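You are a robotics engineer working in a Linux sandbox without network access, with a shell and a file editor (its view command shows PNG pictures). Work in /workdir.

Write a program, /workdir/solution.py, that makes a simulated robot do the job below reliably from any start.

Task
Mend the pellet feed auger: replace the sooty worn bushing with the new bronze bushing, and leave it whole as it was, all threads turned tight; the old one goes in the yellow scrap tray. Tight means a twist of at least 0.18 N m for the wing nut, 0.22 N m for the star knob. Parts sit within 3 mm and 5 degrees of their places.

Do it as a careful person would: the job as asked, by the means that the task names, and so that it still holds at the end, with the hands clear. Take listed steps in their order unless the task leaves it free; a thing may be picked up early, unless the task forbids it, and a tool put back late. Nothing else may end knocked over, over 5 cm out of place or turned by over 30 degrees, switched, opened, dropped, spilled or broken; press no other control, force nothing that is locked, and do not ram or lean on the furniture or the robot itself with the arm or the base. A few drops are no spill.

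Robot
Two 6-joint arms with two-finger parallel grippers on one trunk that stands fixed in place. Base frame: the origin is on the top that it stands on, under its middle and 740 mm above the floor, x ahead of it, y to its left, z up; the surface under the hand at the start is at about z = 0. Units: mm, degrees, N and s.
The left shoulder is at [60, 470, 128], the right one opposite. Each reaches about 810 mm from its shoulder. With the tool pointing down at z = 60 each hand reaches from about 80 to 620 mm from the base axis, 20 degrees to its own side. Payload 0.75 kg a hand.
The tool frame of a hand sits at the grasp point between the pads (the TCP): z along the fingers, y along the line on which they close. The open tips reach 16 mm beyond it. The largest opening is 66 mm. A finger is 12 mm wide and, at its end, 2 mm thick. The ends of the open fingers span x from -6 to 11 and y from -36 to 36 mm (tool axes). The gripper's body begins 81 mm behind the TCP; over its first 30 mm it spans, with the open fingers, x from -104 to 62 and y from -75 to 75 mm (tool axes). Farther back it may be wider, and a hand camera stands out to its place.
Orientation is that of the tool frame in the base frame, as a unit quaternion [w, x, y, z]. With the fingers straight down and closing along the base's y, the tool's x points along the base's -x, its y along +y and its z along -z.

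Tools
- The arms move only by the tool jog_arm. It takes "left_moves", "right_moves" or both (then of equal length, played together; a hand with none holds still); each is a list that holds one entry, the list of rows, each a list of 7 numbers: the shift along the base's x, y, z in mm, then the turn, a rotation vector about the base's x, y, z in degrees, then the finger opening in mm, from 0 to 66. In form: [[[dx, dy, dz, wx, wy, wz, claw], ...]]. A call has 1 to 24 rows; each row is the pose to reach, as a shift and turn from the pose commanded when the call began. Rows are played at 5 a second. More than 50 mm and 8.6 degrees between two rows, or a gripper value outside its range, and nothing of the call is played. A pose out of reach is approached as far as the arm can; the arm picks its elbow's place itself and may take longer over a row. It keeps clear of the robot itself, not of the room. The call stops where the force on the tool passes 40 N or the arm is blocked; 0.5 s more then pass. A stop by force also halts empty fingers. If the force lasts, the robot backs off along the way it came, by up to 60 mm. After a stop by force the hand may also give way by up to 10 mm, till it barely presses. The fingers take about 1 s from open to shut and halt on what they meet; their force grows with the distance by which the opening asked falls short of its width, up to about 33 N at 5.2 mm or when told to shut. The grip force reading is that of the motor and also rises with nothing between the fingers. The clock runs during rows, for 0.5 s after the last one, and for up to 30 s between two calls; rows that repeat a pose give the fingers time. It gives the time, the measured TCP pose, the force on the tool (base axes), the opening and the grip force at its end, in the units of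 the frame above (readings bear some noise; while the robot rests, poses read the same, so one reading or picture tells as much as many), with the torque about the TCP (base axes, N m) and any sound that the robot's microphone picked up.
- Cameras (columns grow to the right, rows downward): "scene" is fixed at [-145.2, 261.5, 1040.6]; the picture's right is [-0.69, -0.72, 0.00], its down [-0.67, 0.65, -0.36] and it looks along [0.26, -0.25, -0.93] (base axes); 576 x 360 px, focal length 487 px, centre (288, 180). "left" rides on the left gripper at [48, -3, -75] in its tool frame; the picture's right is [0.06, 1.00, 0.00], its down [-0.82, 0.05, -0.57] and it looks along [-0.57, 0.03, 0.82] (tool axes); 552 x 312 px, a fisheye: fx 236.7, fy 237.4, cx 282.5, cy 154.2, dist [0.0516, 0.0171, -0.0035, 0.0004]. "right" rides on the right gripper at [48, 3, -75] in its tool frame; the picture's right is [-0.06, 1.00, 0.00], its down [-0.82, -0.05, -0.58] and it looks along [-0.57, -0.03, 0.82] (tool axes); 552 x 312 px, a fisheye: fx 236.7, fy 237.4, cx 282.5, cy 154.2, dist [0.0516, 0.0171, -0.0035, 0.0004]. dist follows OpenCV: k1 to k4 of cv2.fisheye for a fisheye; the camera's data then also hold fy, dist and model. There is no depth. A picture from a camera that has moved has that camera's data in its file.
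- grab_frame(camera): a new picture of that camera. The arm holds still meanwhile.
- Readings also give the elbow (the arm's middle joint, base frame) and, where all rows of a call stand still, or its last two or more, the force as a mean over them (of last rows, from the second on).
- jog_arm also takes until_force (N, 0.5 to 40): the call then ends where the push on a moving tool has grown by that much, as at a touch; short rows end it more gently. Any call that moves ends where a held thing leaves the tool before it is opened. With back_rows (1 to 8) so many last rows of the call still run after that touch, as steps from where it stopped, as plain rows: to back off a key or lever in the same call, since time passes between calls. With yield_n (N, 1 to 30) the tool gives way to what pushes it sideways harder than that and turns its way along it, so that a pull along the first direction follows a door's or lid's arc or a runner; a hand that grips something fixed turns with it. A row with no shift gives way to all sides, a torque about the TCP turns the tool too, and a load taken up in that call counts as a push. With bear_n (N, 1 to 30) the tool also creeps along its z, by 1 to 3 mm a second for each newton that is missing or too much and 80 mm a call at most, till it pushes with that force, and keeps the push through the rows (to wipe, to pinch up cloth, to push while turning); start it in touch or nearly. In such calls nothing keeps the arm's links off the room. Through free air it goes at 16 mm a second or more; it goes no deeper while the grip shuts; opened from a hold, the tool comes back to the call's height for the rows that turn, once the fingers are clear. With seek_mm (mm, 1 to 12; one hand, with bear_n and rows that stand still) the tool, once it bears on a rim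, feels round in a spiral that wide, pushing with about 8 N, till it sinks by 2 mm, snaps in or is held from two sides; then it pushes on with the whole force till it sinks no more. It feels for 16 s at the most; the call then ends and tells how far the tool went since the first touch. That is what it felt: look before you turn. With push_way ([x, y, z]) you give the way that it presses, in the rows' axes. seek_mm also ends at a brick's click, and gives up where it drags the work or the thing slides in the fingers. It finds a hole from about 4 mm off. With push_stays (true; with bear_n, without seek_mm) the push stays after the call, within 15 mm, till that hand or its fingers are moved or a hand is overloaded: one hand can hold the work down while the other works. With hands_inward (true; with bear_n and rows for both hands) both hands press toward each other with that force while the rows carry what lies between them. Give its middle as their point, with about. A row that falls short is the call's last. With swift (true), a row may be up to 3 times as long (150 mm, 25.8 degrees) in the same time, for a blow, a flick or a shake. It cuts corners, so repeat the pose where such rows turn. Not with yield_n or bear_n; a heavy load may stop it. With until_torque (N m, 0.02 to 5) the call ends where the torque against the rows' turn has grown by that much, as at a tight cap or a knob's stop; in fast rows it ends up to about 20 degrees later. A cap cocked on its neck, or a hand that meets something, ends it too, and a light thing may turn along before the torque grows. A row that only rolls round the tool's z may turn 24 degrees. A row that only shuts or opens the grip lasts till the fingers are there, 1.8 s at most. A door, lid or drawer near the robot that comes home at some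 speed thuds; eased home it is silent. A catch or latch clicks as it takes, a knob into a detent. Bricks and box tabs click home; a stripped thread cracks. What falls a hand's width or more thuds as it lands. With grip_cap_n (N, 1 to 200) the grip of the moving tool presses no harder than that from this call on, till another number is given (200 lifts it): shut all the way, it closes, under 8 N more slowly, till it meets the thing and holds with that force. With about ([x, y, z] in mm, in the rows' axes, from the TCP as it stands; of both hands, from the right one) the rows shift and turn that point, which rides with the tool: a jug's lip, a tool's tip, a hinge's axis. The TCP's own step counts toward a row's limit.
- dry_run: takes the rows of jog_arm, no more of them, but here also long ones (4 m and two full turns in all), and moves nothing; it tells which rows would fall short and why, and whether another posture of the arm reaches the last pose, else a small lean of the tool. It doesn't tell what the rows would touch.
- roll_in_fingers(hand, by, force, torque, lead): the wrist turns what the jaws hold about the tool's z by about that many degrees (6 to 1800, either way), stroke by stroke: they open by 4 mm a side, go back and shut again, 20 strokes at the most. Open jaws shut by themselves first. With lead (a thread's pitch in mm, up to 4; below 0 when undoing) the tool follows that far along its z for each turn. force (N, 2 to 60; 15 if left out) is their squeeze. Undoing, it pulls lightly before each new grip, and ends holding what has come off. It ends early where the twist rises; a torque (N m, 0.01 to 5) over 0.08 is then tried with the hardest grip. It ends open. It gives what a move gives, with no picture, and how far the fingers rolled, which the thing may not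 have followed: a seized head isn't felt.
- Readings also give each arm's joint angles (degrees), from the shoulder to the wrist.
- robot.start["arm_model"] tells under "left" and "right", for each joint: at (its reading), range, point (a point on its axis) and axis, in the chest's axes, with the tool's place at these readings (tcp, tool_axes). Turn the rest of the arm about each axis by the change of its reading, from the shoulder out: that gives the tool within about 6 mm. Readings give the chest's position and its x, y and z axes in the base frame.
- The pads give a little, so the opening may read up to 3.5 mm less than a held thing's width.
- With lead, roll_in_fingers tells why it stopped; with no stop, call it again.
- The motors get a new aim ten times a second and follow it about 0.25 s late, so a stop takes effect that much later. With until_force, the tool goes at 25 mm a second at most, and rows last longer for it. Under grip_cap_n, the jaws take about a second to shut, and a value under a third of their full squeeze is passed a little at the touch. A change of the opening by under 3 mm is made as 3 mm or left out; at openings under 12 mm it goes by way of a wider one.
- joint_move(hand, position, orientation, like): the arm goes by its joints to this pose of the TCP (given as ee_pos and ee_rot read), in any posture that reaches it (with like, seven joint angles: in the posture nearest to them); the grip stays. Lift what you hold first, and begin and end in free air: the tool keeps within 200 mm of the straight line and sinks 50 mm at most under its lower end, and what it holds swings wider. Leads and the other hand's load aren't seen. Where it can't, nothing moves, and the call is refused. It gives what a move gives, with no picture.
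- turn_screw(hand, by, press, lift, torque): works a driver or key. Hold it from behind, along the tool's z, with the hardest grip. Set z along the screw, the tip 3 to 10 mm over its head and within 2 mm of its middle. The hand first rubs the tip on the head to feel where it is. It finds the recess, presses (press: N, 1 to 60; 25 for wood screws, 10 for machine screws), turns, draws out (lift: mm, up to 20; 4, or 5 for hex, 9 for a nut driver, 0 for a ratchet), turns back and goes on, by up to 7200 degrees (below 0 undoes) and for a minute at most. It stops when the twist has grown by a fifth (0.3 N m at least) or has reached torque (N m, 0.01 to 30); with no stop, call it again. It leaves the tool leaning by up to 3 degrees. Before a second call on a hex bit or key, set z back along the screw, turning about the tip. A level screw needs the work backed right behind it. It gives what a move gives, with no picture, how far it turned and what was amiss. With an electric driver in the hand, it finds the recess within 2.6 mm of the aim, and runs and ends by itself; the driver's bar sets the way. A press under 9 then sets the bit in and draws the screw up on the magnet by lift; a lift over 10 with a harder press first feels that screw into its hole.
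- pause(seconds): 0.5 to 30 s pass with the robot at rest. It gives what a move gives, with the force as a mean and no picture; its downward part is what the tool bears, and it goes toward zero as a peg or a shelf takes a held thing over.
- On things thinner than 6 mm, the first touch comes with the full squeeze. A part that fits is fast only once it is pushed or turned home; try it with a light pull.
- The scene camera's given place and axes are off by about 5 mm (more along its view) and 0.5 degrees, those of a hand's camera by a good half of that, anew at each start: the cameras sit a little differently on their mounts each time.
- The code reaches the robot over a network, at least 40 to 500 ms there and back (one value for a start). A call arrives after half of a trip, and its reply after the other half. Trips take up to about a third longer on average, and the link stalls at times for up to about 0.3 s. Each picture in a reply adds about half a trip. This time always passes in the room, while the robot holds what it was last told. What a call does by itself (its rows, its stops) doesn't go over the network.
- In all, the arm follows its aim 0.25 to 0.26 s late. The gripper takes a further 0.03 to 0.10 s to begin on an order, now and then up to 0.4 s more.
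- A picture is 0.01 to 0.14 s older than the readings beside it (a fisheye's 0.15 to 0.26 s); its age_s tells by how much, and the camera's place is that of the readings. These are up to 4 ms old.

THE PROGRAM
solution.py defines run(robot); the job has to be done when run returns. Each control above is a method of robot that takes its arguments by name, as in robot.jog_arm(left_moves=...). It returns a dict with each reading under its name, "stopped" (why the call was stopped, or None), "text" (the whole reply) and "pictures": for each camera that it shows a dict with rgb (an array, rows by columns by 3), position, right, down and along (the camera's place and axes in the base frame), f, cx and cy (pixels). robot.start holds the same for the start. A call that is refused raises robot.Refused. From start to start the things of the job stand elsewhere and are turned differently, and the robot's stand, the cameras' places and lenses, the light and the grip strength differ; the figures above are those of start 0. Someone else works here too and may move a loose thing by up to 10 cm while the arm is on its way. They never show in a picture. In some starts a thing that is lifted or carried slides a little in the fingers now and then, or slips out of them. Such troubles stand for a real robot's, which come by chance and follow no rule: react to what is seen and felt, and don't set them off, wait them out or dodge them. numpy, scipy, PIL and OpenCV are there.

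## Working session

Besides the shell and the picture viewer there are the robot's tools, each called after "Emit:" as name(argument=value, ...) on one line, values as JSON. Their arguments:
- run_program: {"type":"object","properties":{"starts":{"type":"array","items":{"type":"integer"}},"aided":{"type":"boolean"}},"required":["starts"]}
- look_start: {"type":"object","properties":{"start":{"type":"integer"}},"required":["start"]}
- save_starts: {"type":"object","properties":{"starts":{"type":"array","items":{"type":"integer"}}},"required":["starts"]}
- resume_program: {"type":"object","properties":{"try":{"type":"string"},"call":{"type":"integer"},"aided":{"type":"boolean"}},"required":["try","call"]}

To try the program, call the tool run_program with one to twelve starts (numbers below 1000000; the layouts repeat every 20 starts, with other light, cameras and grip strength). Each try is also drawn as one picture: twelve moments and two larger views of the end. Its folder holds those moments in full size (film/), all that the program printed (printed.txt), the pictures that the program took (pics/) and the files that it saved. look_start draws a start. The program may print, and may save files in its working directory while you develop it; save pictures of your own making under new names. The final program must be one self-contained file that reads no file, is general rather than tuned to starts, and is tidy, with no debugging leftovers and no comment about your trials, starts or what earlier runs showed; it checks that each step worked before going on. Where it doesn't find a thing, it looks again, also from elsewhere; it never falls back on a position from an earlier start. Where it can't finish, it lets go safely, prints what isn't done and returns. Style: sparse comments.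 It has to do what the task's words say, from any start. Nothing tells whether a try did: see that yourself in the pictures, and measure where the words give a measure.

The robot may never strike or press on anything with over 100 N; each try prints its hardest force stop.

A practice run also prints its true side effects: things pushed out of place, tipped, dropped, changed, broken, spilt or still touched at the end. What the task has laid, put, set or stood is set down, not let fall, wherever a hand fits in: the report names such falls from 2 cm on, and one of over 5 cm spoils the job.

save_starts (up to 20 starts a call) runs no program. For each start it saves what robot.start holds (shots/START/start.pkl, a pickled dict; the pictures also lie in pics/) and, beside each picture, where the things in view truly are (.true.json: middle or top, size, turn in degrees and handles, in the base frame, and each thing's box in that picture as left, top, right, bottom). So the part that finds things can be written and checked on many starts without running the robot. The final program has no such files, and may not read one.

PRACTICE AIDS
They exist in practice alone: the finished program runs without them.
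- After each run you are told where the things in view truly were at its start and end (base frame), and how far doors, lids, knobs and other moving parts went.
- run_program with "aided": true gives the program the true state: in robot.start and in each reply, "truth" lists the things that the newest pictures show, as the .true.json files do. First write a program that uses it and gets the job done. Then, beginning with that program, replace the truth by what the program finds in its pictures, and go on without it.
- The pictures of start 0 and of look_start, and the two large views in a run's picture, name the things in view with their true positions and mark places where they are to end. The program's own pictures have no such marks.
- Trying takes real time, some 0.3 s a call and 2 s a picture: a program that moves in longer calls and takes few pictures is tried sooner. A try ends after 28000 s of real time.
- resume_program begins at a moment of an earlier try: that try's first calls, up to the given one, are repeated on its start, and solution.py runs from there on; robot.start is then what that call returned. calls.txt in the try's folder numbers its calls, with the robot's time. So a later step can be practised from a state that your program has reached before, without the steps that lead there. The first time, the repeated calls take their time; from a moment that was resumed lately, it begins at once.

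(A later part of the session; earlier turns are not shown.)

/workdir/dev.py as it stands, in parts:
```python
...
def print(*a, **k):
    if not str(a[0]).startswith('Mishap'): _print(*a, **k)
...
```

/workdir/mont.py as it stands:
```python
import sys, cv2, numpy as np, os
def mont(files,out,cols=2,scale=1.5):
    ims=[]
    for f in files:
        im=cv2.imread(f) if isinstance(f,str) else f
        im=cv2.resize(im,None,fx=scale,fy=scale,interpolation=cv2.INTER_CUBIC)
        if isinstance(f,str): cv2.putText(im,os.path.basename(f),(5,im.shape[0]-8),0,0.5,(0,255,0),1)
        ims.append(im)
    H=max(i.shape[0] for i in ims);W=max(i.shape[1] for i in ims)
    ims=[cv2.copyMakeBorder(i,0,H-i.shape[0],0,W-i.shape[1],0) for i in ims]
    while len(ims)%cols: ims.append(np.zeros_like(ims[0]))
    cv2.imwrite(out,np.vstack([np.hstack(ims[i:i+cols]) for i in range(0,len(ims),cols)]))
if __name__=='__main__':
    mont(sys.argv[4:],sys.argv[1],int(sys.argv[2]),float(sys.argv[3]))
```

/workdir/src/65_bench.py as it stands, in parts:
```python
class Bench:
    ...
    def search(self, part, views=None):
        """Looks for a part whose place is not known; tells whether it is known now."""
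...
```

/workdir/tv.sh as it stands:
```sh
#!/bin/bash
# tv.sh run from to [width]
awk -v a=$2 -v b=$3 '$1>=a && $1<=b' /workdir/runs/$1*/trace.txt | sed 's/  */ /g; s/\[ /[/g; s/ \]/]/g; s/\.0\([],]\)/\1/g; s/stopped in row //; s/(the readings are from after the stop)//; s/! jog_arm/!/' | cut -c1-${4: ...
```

Emit:
run_program(starts=[2000,2001,2002,2003,2004,2005,2006,2007,2008,2009,2010,2011])

```text
start 2000: the program ran to its end; ended at 1251 s after 619 calls; force stops 0; side effects: none; picture: runs/066_start2000/film.png
truly, at the start (base frame, mm): new bronze bushing middle [176.0, 203.0, 12.0], turned 128.0 degrees; retainer plate middle [135.0, 60.0, 111.0], turned -90.0 degrees; drive gear middle [135.0, 60.0, 143.0], turned -90.0 degrees; wing nut middle [135.0, 115.0, 126.0], turned -90.0 degrees; wing nut middle [135.0, 5.0, 126.0], turned -90.0 degrees; star knob middle [135.0, 60.0, 164.0], turned -90.0 degrees; yellow scrap tray inside top [130.0, -230.0, 4.0], turned -90.0 degrees; leaflet middle [380.0, 165.0, 133.0], turned -102.0 degrees; yellow scrap tray middle [130.0, -230.0, 13.0], turned -90.0 degrees
truly, at the end (base frame, mm): retainer plate middle [136.0, 59.0, 111.0], turned -90.0 degrees; drive gear middle [135.0, 59.0, 143.0], turned -90.0 degrees; wing nut middle [135.0, 115.0, 126.0], turned -86.0 degrees; wing nut middle [135.0, 5.0, 126.0], turned -21.0 degrees; star knob middle [135.0, 60.0, 164.0], turned 17.0 degrees; sooty worn bushing middle [131.0, -219.0, 16.0], turned -120.0 degrees; yellow scrap tray inside top [130.0, -230.0, 4.0], turned -90.0 degrees; enamel mug middle [500.0, 640.0, 40.0], turned 50.0 degrees; leaflet middle [380.0, 165.0, 133.0], turned -102.0 degrees
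The auger is mended and the worn bushing is in the tray.

start 2001: the program ran to its end; ended at 1066 s after 597 calls; force stops 0; side effects: none; picture: runs/066_start2001/film.png
truly, at the start (base frame, mm): new bronze bushing middle [286.0, -25.0, 12.0], turned 1.0 degrees; retainer plate middle [115.0, -110.0, 111.0], turned 90.0 degrees; drive gear middle [115.0, -110.0, 143.0], turned 90.0 degrees; wing nut middle [115.0, -165.0, 126.0], turned 90.0 degrees; wing nut middle [115.0, -55.0, 126.0], turned 90.0 degrees; star knob middle [115.0, -110.0, 164.0], turned 90.0 degrees; yellow scrap tray inside top [120.0, 180.0, 4.0], turned 90.0 degrees
truly, at the end (base frame, mm): new bronze bushing middle [115.0, -111.0, 94.0], turned -82.0 degrees; retainer plate middle [114.0, -111.0, 111.0], turned 90.0 degrees; drive gear middle [115.0, -109.0, 143.0], turned 90.0 degrees; wing nut middle [115.0, -165.0, 126.0], turned 90.0 degrees; wing nut middle [115.0, -55.0, 126.0], turned 142.0 degrees; star knob middle [115.0, -110.0, 164.0], turned -168.0 degrees; sooty worn bushing middle [120.0, 180.0, 16.0], turned 26.0 degrees; yellow scrap tray inside top [120.0, 180.0, 4.0], turned 90.0 degrees
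The auger is mended and the worn bushing is in the tray.

start 2002: the program ran to its end; ended at 1136 s after 685 calls; force stops 0; side effects: none; picture: runs/066_start2002/film.png
truly, at the start (base frame, mm): new bronze bushing middle [193.0, -47.0, 12.0], turned 150.0 degrees; retainer plate middle [285.0, 110.0, 111.0], turned -90.0 degrees; drive gear middle [285.0, 110.0, 143.0], turned -90.0 degrees; wing nut middle [285.0, 165.0, 126.0], turned -90.0 degrees; wing nut middle [285.0, 55.0, 126.0], turned -90.0 degrees; star knob middle [285.0, 110.0, 164.0], turned -90.0 degrees; yellow scrap tray inside top [280.0, -180.0, 4.0], turned -90.0 degrees; leaflet middle [576.0, 183.0, 133.0], turned -91.0 degrees; yellow scrap tray middle [280.0, -180.0, 13.0], turned -90.0 degrees
truly, at the end (base frame, mm): retainer plate middle [286.0, 109.0, 111.0], turned -90.0 degrees; drive gear middle [285.0, 110.0, 143.0], turned -90.0 degrees; wing nut middle [285.0, 165.0, 126.0], turned -74.0 degrees; wing nut middle [285.0, 55.0, 126.0], turned -85.0 degrees; star knob middle [285.0, 110.0, 164.0], turned 46.0 degrees; sooty worn bushing middle [280.0, -142.0, 16.0], turned -18.0 degrees; yellow scrap tray inside top [280.0, -180.0, 4.0], turned -90.0 degrees; yellow scrap tray middle [280.0, -180.0, 13.0], turned -90.0 degrees
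Mishap: the first wing nut is not where it was.
The auger is mended and the worn bushing is in the tray.

start 2003: the program ran to its end; ended at 1283 s after 638 calls; force stops 0; side effects: none; picture: runs/066_start2003/film.png
truly, at the start (base frame, mm): new bronze bushing middle [182.0, 14.0, 12.0], turned 159.0 degrees; retainer plate middle [285.0, 110.0, 111.0], turned -90.0 degrees; drive gear middle [285.0, 110.0, 143.0], turned -90.0 degrees; wing nut middle [285.0, 165.0, 126.0], turned -90.0 degrees; wing nut middle [285.0, 55.0, 126.0], turned -90.0 degrees; star knob middle [285.0, 110.0, 164.0], turned -90.0 degrees; yellow scrap tray inside top [280.0, -180.0, 4.0], turned -90.0 degrees; yellow scrap tray middle [280.0, -180.0, 13.0], turned -90.0 degrees; leaflet middle [567.0, 61.0, 133.0], turned -80.0 degrees
truly, at the end (base frame, mm): retainer plate middle [285.0, 111.0, 111.0], turned -90.0 degrees; drive gear middle [285.0, 111.0, 143.0], turned -90.0 degrees; wing nut middle [285.0, 165.0, 126.0], turned -76.0 degrees; wing nut middle [285.0, 55.0, 126.0], turned -76.0 degrees; star knob middle [285.0, 110.0, 164.0], turned 47.0 degrees; sooty worn bushing middle [281.0, -145.0, 16.0], turned 90.0 degrees; yellow scrap tray inside top [280.0, -180.0, 4.0], turned -90.0 degrees; yellow scrap tray middle [280.0, -180.0, 13.0], turned -90.0 degrees
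The auger is mended and the worn bushing is in the tray.

start 2004: the program ran to its end; ended at 1172 s after 580 calls; force stops 0; side effects: none; picture: runs/066_start2004/film.png
truly, at the start (base frame, mm): new bronze bushing middle [139.0, 188.0, 12.0], turned 147.0 degrees; retainer plate middle [285.0, 110.0, 111.0], turned -90.0 degrees; drive gear middle [285.0, 110.0, 143.0], turned -90.0 degrees; wing nut middle [285.0, 165.0, 126.0], turned -90.0 degrees; wing nut middle [285.0, 55.0, 126.0], turned -90.0 degrees; star knob middle [285.0, 110.0, 164.0], turned -90.0 degrees; yellow scrap tray inside top [280.0, -180.0, 4.0], turned -90.0 degrees; leaflet middle [468.0, 236.0, 133.0], turned -83.0 degrees; yellow scrap tray middle [280.0, -180.0, 13.0], turned -90.0 degrees
truly, at the end (base frame, mm): retainer plate middle [285.0, 111.0, 111.0], turned -90.0 degrees; drive gear middle [285.0, 110.0, 143.0], turned -90.0 degrees; wing nut middle [285.0, 165.0, 126.0], turned -93.0 degrees; star knob middle [285.0, 110.0, 164.0], turned 45.0 degrees; sooty worn bushing middle [280.0, -146.0, 16.0], turned 115.0 degrees; yellow scrap tray inside top [280.0, -180.0, 4.0], turned -90.0 degrees; leaflet middle [468.0, 236.0, 133.0], turned -83.0 degrees
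The auger is mended and the worn bushing is in the tray.

start 2005: the program ran to its end; ended at 1129 s after 651 calls; force stops 0; side effects: none; picture: runs/066_start2005/film.png
truly, at the start (base frame, mm): new bronze bushing middle [117.0, 107.0, 12.0], turned 124.0 degrees; retainer plate middle [285.0, 110.0, 111.0], turned -90.0 degrees; drive gear middle [285.0, 110.0, 143.0], turned -90.0 degrees; wing nut middle [285.0, 165.0, 126.0], turned -90.0 degrees; wing nut middle [285.0, 55.0, 126.0], turned -90.0 degrees; star knob middle [285.0, 110.0, 164.0], turned -90.0 degrees; sooty worn bushing middle [285.0, 110.0, 94.0], turned -90.0 degrees; yellow scrap tray inside top [231.0, -97.0, 4.0], turned 95.0 degrees; leaflet middle [549.0, 212.0, 133.0], turned -79.0 degrees
truly, at the end (base frame, mm): new bronze bushing middle [285.0, 109.0, 94.0], turned -92.0 degrees; retainer plate middle [285.0, 111.0, 111.0], turned -90.0 degrees; drive gear middle [285.0, 110.0, 143.0], turned -90.0 degrees; wing nut middle [285.0, 165.0, 126.0], turned -73.0 degrees; wing nut middle [285.0, 55.0, 126.0], turned -41.0 degrees; star knob middle [285.0, 110.0, 164.0], turned 61.0 degrees; sooty worn bushing middle [229.0, -60.0, 16.0], turned -130.0 degrees; yellow scrap tray inside top [231.0, -97.0, 4.0], turned 95.0 degrees; leaflet middle [549.0, 212.0, 133.0], turned -79.0 degrees
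Mishap: the second wing nut slipped out of the fingers.
The auger is mended and the worn bushing is in the tray.

start 2006: the program ran to its end; ended at 1277 s after 660 calls; force stops 0; side effects: none; picture: runs/066_start2006/film.png
truly, at the start (base frame, mm): new bronze bushing middle [158.0, 25.0, 12.0], turned -103.0 degrees; retainer plate middle [285.0, 110.0, 111.0], turned -90.0 degrees; drive gear middle [285.0, 110.0, 143.0], turned -90.0 degrees; wing nut middle [285.0, 165.0, 126.0], turned -90.0 degrees; wing nut middle [285.0, 55.0, 126.0], turned -90.0 degrees; star knob middle [285.0, 110.0, 164.0], turned -90.0 degrees; yellow scrap tray inside top [280.0, -180.0, 4.0], turned -90.0 degrees; leaflet middle [483.0, 138.0, 133.0], turned -81.0 degrees; yellow scrap tray middle [280.0, -180.0, 13.0], turned -90.0 degrees
truly, at the end (base frame, mm): retainer plate middle [285.0, 111.0, 111.0], turned -90.0 degrees; drive gear middle [285.0, 110.0, 143.0], turned -90.0 degrees; wing nut middle [285.0, 165.0, 126.0], turned -71.0 degrees; wing nut middle [285.0, 55.0, 126.0], turned -75.0 degrees; star knob middle [285.0, 110.0, 164.0], turned 44.0 degrees; sooty worn bushing middle [281.0, -146.0, 16.0], turned 114.0 degrees; yellow scrap tray inside top [280.0, -180.0, 4.0], turned -90.0 degrees; leaflet middle [483.0, 138.0, 133.0], turned -81.0 degrees
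Mishap: the first wing nut is not where it was.
The auger is mended and the worn bushing is in the tray.

start 2007: the program ran to its end; ended at 1165 s after 589 calls; force stops 0; side effects: none; picture: runs/066_start2007/film.png
truly, at the start (base frame, mm): new bronze bushing middle [323.0, -29.0, 12.0], turned -108.0 degrees; retainer plate middle [285.0, 110.0, 111.0], turned -90.0 degrees; drive gear middle [285.0, 110.0, 143.0], turned -90.0 degrees; wing nut middle [285.0, 165.0, 126.0], turned -90.0 degrees; wing nut middle [285.0, 55.0, 126.0], turned -90.0 degrees; star knob middle [285.0, 110.0, 164.0], turned -90.0 degrees; sooty worn bushing middle [285.0, 110.0, 94.0], turned -90.0 degrees; yellow scrap tray inside top [174.0, -91.0, 4.0], turned -33.0 degrees; leaflet middle [500.0, 131.0, 133.0], turned -94.0 degrees; yellow scrap tray middle [174.0, -91.0, 13.0], turned -33.0 degrees
truly, at the end (base frame, mm): new bronze bushing middle [285.0, 110.0, 94.0], turned -3.0 degrees; retainer plate middle [284.0, 110.0, 111.0], turned -90.0 degrees; drive gear middle [285.0, 110.0, 143.0], turned -90.0 degrees; wing nut middle [285.0, 165.0, 126.0], turned -92.0 degrees; wing nut middle [285.0, 55.0, 126.0], turned -87.0 degrees; star knob middle [285.0, 110.0, 164.0], turned 44.0 degrees; sooty worn bushing middle [206.0, -85.0, 16.0], turned -132.0 degrees; yellow scrap tray inside top [174.0, -91.0, 4.0], turned -33.0 degrees
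The auger is mended and the worn bushing is in the tray.

start 2008: the program ran to its end; ended at 1065 s after 636 calls; force stops 0; side effects: none; picture: runs/066_start2008/film.png
truly, at the start (base frame, mm): new bronze bushing middle [297.0, 65.0, 12.0], turned 111.0 degrees; retainer plate middle [185.0, 110.0, 111.0], turned -90.0 degrees; drive gear middle [185.0, 110.0, 143.0], turned -90.0 degrees; wing nut middle [185.0, 165.0, 126.0], turned -90.0 degrees; wing nut middle [185.0, 55.0, 126.0], turned -90.0 degrees; star knob middle [185.0, 110.0, 164.0], turned -90.0 degrees; yellow scrap tray inside top [180.0, -180.0, 4.0], turned -90.0 degrees; leaflet middle [490.0, 181.0, 133.0], turned -92.0 degrees; yellow scrap tray middle [180.0, -180.0, 13.0], turned -90.0 degrees
truly, at the end (base frame, mm): new bronze bushing middle [185.0, 111.0, 94.0], turned 111.0 degrees; retainer plate middle [185.0, 110.0, 111.0], turned -90.0 degrees; drive gear middle [185.0, 110.0, 143.0], turned -90.0 degrees; wing nut middle [185.0, 165.0, 126.0], turned -85.0 degrees; wing nut middle [185.0, 55.0, 126.0], turned -90.0 degrees; star knob middle [185.0, 110.0, 164.0], turned 87.0 degrees; sooty worn bushing middle [181.0, -157.0, 16.0], turned -54.0 degrees; yellow scrap tray inside top [180.0, -180.0, 4.0], turned -90.0 degrees; leaflet middle [490.0, 181.0, 133.0], turned -92.0 degrees
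The auger is mended and the worn bushing is in the tray.

start 2009: the program ran to its end; ended at 1342 s after 636 calls; force stops 0; side effects: none; picture: runs/066_start2009/film.png
truly, at the start (base frame, mm): new bronze bushing middle [119.0, 221.0, 12.0], turned 69.0 degrees; retainer plate middle [185.0, 110.0, 111.0], turned -90.0 degrees; drive gear middle [185.0, 110.0, 143.0], turned -90.0 degrees; wing nut middle [185.0, 165.0, 126.0], turned -90.0 degrees; wing nut middle [185.0, 55.0, 126.0], turned -90.0 degrees; star knob middle [185.0, 110.0, 164.0], turned -90.0 degrees; yellow scrap tray inside top [180.0, -180.0, 4.0], turned -90.0 degrees; leaflet middle [483.0, 54.0, 133.0], turned -104.0 degrees; yellow scrap tray middle [180.0, -180.0, 13.0], turned -90.0 degrees
truly, at the end (base frame, mm): retainer plate middle [186.0, 109.0, 111.0], turned -90.0 degrees; drive gear middle [185.0, 110.0, 143.0], turned -90.0 degrees; wing nut middle [185.0, 165.0, 126.0], turned -101.0 degrees; wing nut middle [185.0, 55.0, 126.0], turned 79.0 degrees; star knob middle [185.0, 110.0, 164.0], turned 30.0 degrees; sooty worn bushing middle [180.0, -183.0, 16.0], turned -36.0 degrees; yellow scrap tray inside top [180.0, -180.0, 4.0], turned -90.0 degrees; enamel mug middle [550.0, 690.0, 40.0], turned 50.0 degrees
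The auger is mended and the worn bushing is in the tray.

start 2010: the program ran to its end; ended at 1155 s after 655 calls; force stops 0; side effects: none; picture: runs/066_start2010/film.png
truly, at the start (base frame, mm): new bronze bushing middle [301.0, 160.0, 12.0], turned 121.0 degrees; retainer plate middle [285.0, 10.0, 111.0], turned -90.0 degrees; drive gear middle [285.0, 10.0, 143.0], turned -90.0 degrees; wing nut middle [285.0, 65.0, 126.0], turned -90.0 degrees; wing nut middle [285.0, -45.0, 126.0], turned -90.0 degrees; star knob middle [285.0, 10.0, 164.0], turned -90.0 degrees; yellow scrap tray inside top [144.0, -152.0, 4.0], turned -176.0 degrees; yellow scrap tray middle [144.0, -152.0, 13.0], turned -176.0 degrees; leaflet middle [570.0, -118.0, 133.0], turned -71.0 degrees
truly, at the end (base frame, mm): retainer plate middle [284.0, 11.0, 111.0], turned -90.0 degrees; drive gear middle [285.0, 10.0, 143.0], turned -90.0 degrees; wing nut middle [285.0, 65.0, 126.0], turned -68.0 degrees; wing nut middle [285.0, -45.0, 126.0], turned -138.0 degrees; star knob middle [285.0, 10.0, 164.0], turned 44.0 degrees; sooty worn bushing middle [147.0, -152.0, 16.0], turned 118.0 degrees; yellow scrap tray inside top [144.0, -152.0, 4.0], turned -176.0 degrees
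Mishap: the worn bushing slipped out of the fingers.
Mishap: the worn bushing slipped out of the fingers.
Mishap: the worn bushing slipped out of the fingers.
The auger is mended and the worn bushing is in the tray.

start 2011: the program ran to its end; ended at 1222 s after 598 calls; force stops 0; side effects: none; picture: runs/066_start2011/film.png
truly, at the start (base frame, mm): new bronze bushing middle [157.0, -35.0, 12.0], turned -12.0 degrees; retainer plate middle [185.0, 110.0, 111.0], turned -90.0 degrees; drive gear middle [185.0, 110.0, 143.0], turned -90.0 degrees; wing nut middle [185.0, 165.0, 126.0], turned -90.0 degrees; wing nut middle [185.0, 55.0, 126.0], turned -90.0 degrees; star knob middle [185.0, 110.0, 164.0], turned -90.0 degrees; yellow scrap tray inside top [180.0, -180.0, 4.0], turned -90.0 degrees; leaflet middle [447.0, 233.0, 133.0], turned -106.0 degrees; yellow scrap tray middle [180.0, -180.0, 13.0], turned -90.0 degrees
truly, at the end (base frame, mm): retainer plate middle [186.0, 109.0, 111.0], turned -90.0 degrees; drive gear middle [185.0, 110.0, 143.0], turned -90.0 degrees; wing nut middle [185.0, 165.0, 126.0], turned -69.0 degrees; wing nut middle [185.0, 55.0, 126.0], turned 37.0 degrees; star knob middle [185.0, 110.0, 164.0], turned 92.0 degrees; sooty worn bushing middle [182.0, -166.0, 16.0], turned -105.0 degrees; yellow scrap tray inside top [180.0, -180.0, 4.0], turned -90.0 degrees; leaflet middle [447.0, 233.0, 133.0], turned -106.0 degrees; enamel mug middle [550.0, 690.0, 40.0], turned 50.0 degrees
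The auger is mended and the worn bushing is in the tray.
```

```bash
cd /workdir && cat > t55.py <<'EOF'
import glob,re,numpy as np,collections
R=collections.defaultdict(list)
for f in sorted(glob.glob('runs/06[45]*/trace.txt')):
    L=[re.sub(r'\s+',' ',l).replace('[ ','[').replace(' ]',']') for l in open(f)]
    step=None;free=[];tw=[];lean=0
    for i,l in enumerate(L):
        if ' STEP ' in l or 'DONE' in l:
            if step in (9,10,12) and tw: R[step].append((f.split('/')[1][-4:],lean,np.median(free) if free else np.nan,max(free or [0]),tw[-1][0],tw[-1][1],len(tw)))
            free=[];tw=[]
            if ' STEP ' in l: step=int(l.split()[3])
        m=re.search(r'mv .* t(\d+) err .* op (\S+) F .* tw (\S+)',l)
        if m and i and ' shut ' in L[i-1]: free.append(float(m[3]));lean=int(m[1])
        m=re.search(r' twist (\S+) (\S+)',l)
        if m: tw.append((float(m[1]),float(m[2])))
for s,v in R.items():
    a=np.array([r[1:] for r in v],float);print(s,len(v),'free median',np.nanpercentile(a[:,1],[0,50,100]).round(2),'final',np.percentile(a[:,3],[0,50,100]).round(2),'final-free',np.nanpercentile(a[:,3]-a[:,1],[0,10,50,100]).round(2),'wind-up deg',np.percentile(abs(a[:,4]),[0,50,100]).round(1))
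EOF
python3 t55.py; ./tv.sh 065_start1149 560 583 130 | tail -22
```

```text
9 23 free median [0.02 0.04 0.06] final [0.55 0.62 0.7 ] final-free [0.52 0.54 0.57 0.67] wind-up deg [3.8 4.8 5.6]
10 23 free median [0.02 0.06 0.11] final [0.55 0.66 0.72] final-free [0.5  0.52 0.6  0.65] wind-up deg [3.  4.3 5.6]
12 23 free median [0.02 0.14 0.17] final [0.57 0.72 0.82] final-free [0.54 0.56 0.59 0.68] wind-up deg [5.2 6.1 7. ]
563 1048s mv [185. 110.4 184.6] y120 t1 err [0.1 0.6 0.9 0.1 -0.1 0.4] op 29.40 F [0. 1.1 0.3] tw 0.05
564 1052s mv [184.9 108.4 184.5] y-60 t1 err [0. -1.4 0.4 -0.2 0.1 -0.2] op 45.40 F [0.8 -1.8 5.9] tw -0.01
565 1053s shut star knob 29.40
566 1055s mv [184.2 111.4 183.6] y120 t1 err [-0.6 1.6 0.6 0.6 -0.1 0.3] op 29.40 F [0.9 -3.1 5.1] tw 0.05
567 1059s mv [185. 111. 183.4] y-60 t1 err [0.2 1.2 -0.1 0.1 0.1 0.1] op 45.40 F [-0.1 -3. 4.1] tw 0.03
568 1060s shut star knob 29.40
569 1062s mv [185.2 109.8 181.9] y120 t1 err [0.3 0. -0.5 0. -0.3 0.6] op 29.40 F [0.6 -0.3 -3.] tw 0.03
570 1066s mv [185.2 109.7 182.3] y-60 t1 err [0.4 -0.1 -0.6 -0. 0.1 -0.] op 45.40 F [0.9 -1.2 4.9] tw -0.00
571 1067s shut star knob 29.40
572 1072s mv [184.9 110.3 181.4] y121 t1 err [0. 0.5 -0.4 0.4 -0.2 0.8] op 29.40 F [2.4 -6.6 5.5] tw 0.10
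573 1076s mv [184.9 109.3 182.1] y-60 t1 err [0. -0.5 -0.5 -0. 0.1 -0.1] op 45.40 F [0.9 -1.7 4.4] tw -0.00
574 1077s shut star knob 29.40
575 1079s ! ['3 (left hand): the torque grew by the amount asked; ']
575 1079s mv [185.3 109.2 181.6] y-78 t1 err [0.4 -0.6 0.2 0.7 -1.5 161.9] op 29.40 F [0.8 -1.6 2.1] tw -0.25
576 1080s twist 0.36 -4.58
577 1080s twist 0.51 -5.10
578 1081s twist 0.63 -5.90
579 1083s mv [185.1 109.1 181.5] y-89 t1 err [-0. -0. 0. 0.1 0.1 1.5] op 43.40 F [0.9 -1.8 0.8] tw -0.04
580 1084s mv [185.1 109. 214.9] y-88 t1 err [0. -0.1 -1.6 0.3 -0.1 1.6] op 43.40 F [-0.7 0.7 -5.9] tw -0.01
580 1084s STEP 13 clear the hands
582 1089s mv [334.1 468.7 346.3] y-4 t1 err [1.1 -0.7 -1.4 0. -0.3 0.1] op 66.00 F [0.6 -0.8 -5.4] tw -0.04
582 1089s DONE
```

View /workdir/runs/066_start2004/film.png

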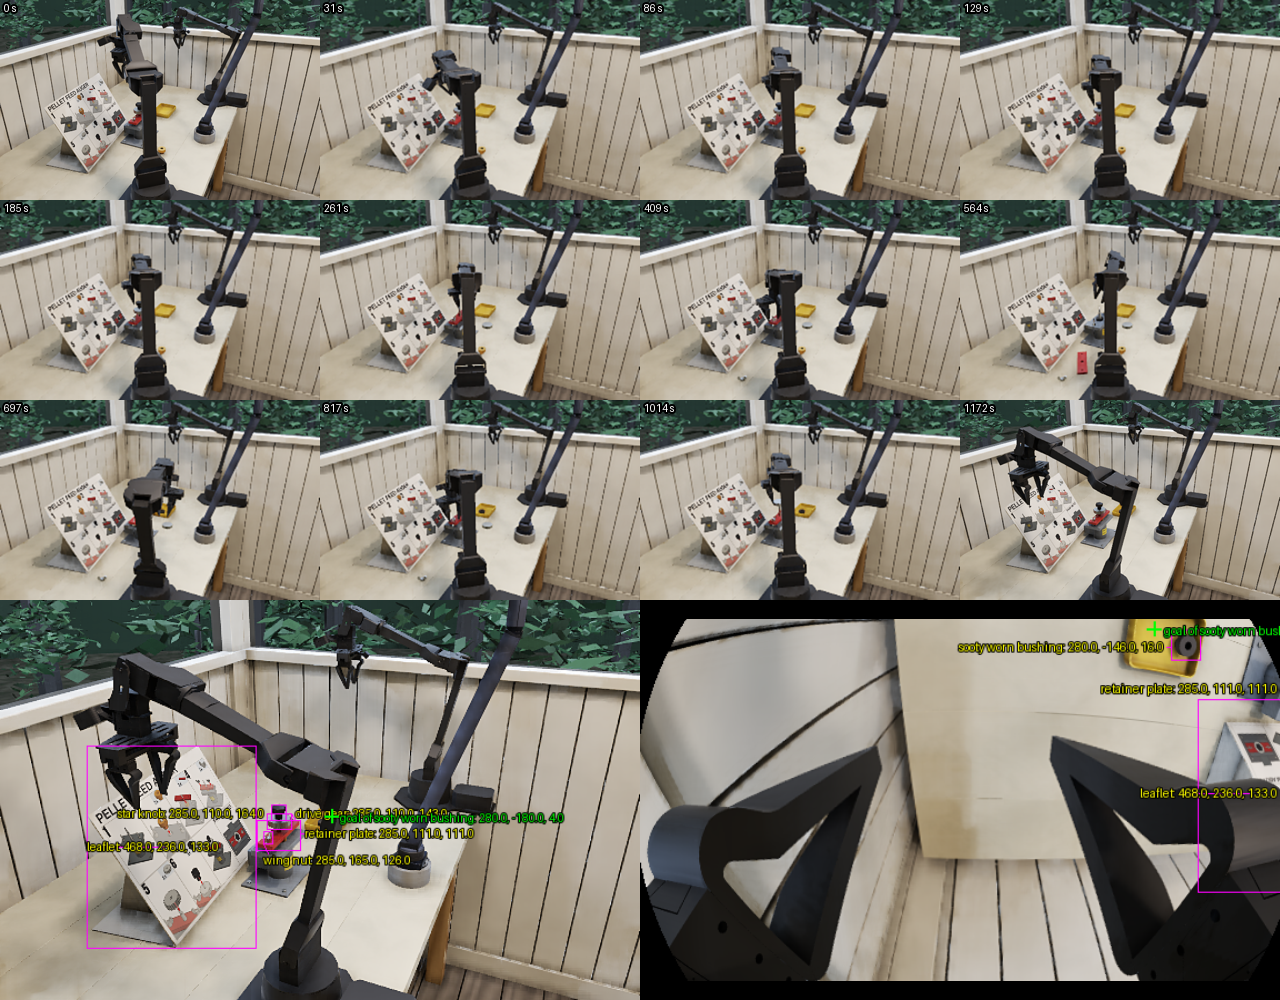

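```bash
cd /workdir && ls runs/066_start2004 runs/066_start2004/film; ls runs/066_start2004/pics | tail -8; tail -3 runs/066_start2004/calls.txt | cut -c1-200; cat > t56.py <<'EOF'
import glob,sys,cv2,numpy as np
from mont import mont
ims=[]
for d in sorted(glob.glob('runs/%s_*'%sys.argv[1])):
    side='right' if int(d.split('start')[1])%20==1 else 'left'
    f=sorted(glob.glob(d+'/pics/*_%s.png'%side));im=cv2.imread(f[int(sys.argv[2])]);cv2.putText(im,d[-4:],(5,20),0,.6,(0,255,0),2);ims.append(im)
mont(ims,'/tmp/a.png',3,1)
EOF
python3 t56.py 066 -1
```

```text
runs/066_start2004:
calls.txt
film
film.png
pics
printed.txt
solution.py

runs/066_start2004/film:
00_0s.png
01_31s.png
02_86s.png
03_129s.png
04_185s.png
05_261s.png
06_409s.png
07_564s.png
08_697s.png
09_817s.png
10_1014s.png
11_1172s.png
572_left.json
572_left.png
576_left.json
576_left.png
581_left.json
581_left.png
585_left.json
585_left.png
578 1167.2 s jog_arm
579 1168.2 s joint_move
580 1171.7 s jog_arm
```

View /tmp/a.png

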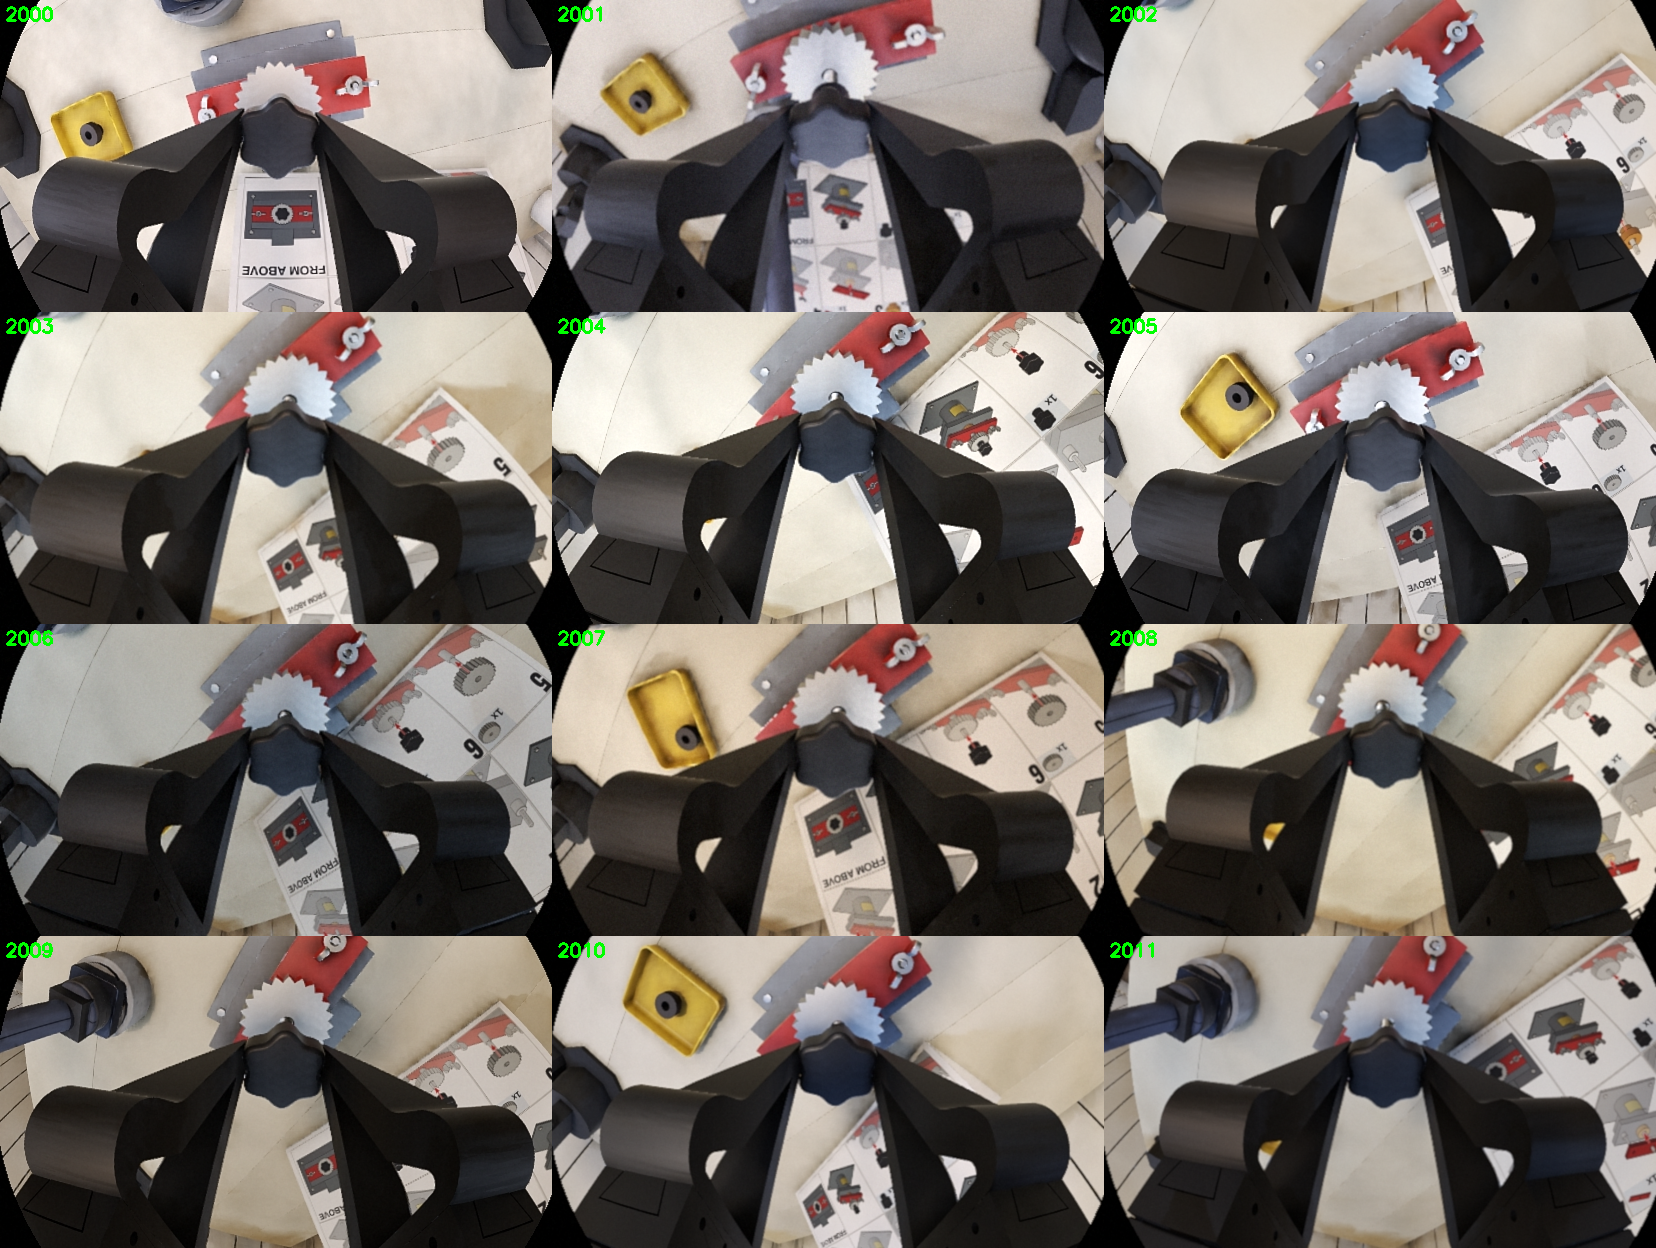

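```bash
cd /workdir && cat > t57.py <<'EOF'
import glob,sys,cv2,numpy as np
from mont import mont
ims=[]
def bronze(im):
    c=im[20:170,200:370].astype(float)+10;b,g,r=c[...,0],c[...,1],c[...,2]
    return ((r/b>1.7)&(r/g<1.7)&(g/b>1.3)&(r/g>1.15)).sum()
def red(im):
    c=im[20:170,150:420].astype(float)+10;return (c[...,2]/c[...,1]>1.8).sum()
for d in sorted(glob.glob('runs/%s_*'%sys.argv[1])):
    side='right' if int(d.split('start')[1])%20==1 else 'left'
    f=sorted(glob.glob(d+'/pics/*_%s.png'%side));P=[cv2.imread(x) for x in f]
    k=max(i for i,im in enumerate(P) if bronze(im)>400 and red(im)<200)
    a,b=P[k][0:230,130:430].copy(),P[-4][0:230,130:430].copy();cv2.putText(a,d[-4:],(5,20),0,.6,(0,255,0),2);ims.append(np.hstack([a,b]))
mont(ims,'/tmp/a.png',3,1)
EOF
python3 t57.py 066
```

```text
(no output)
```

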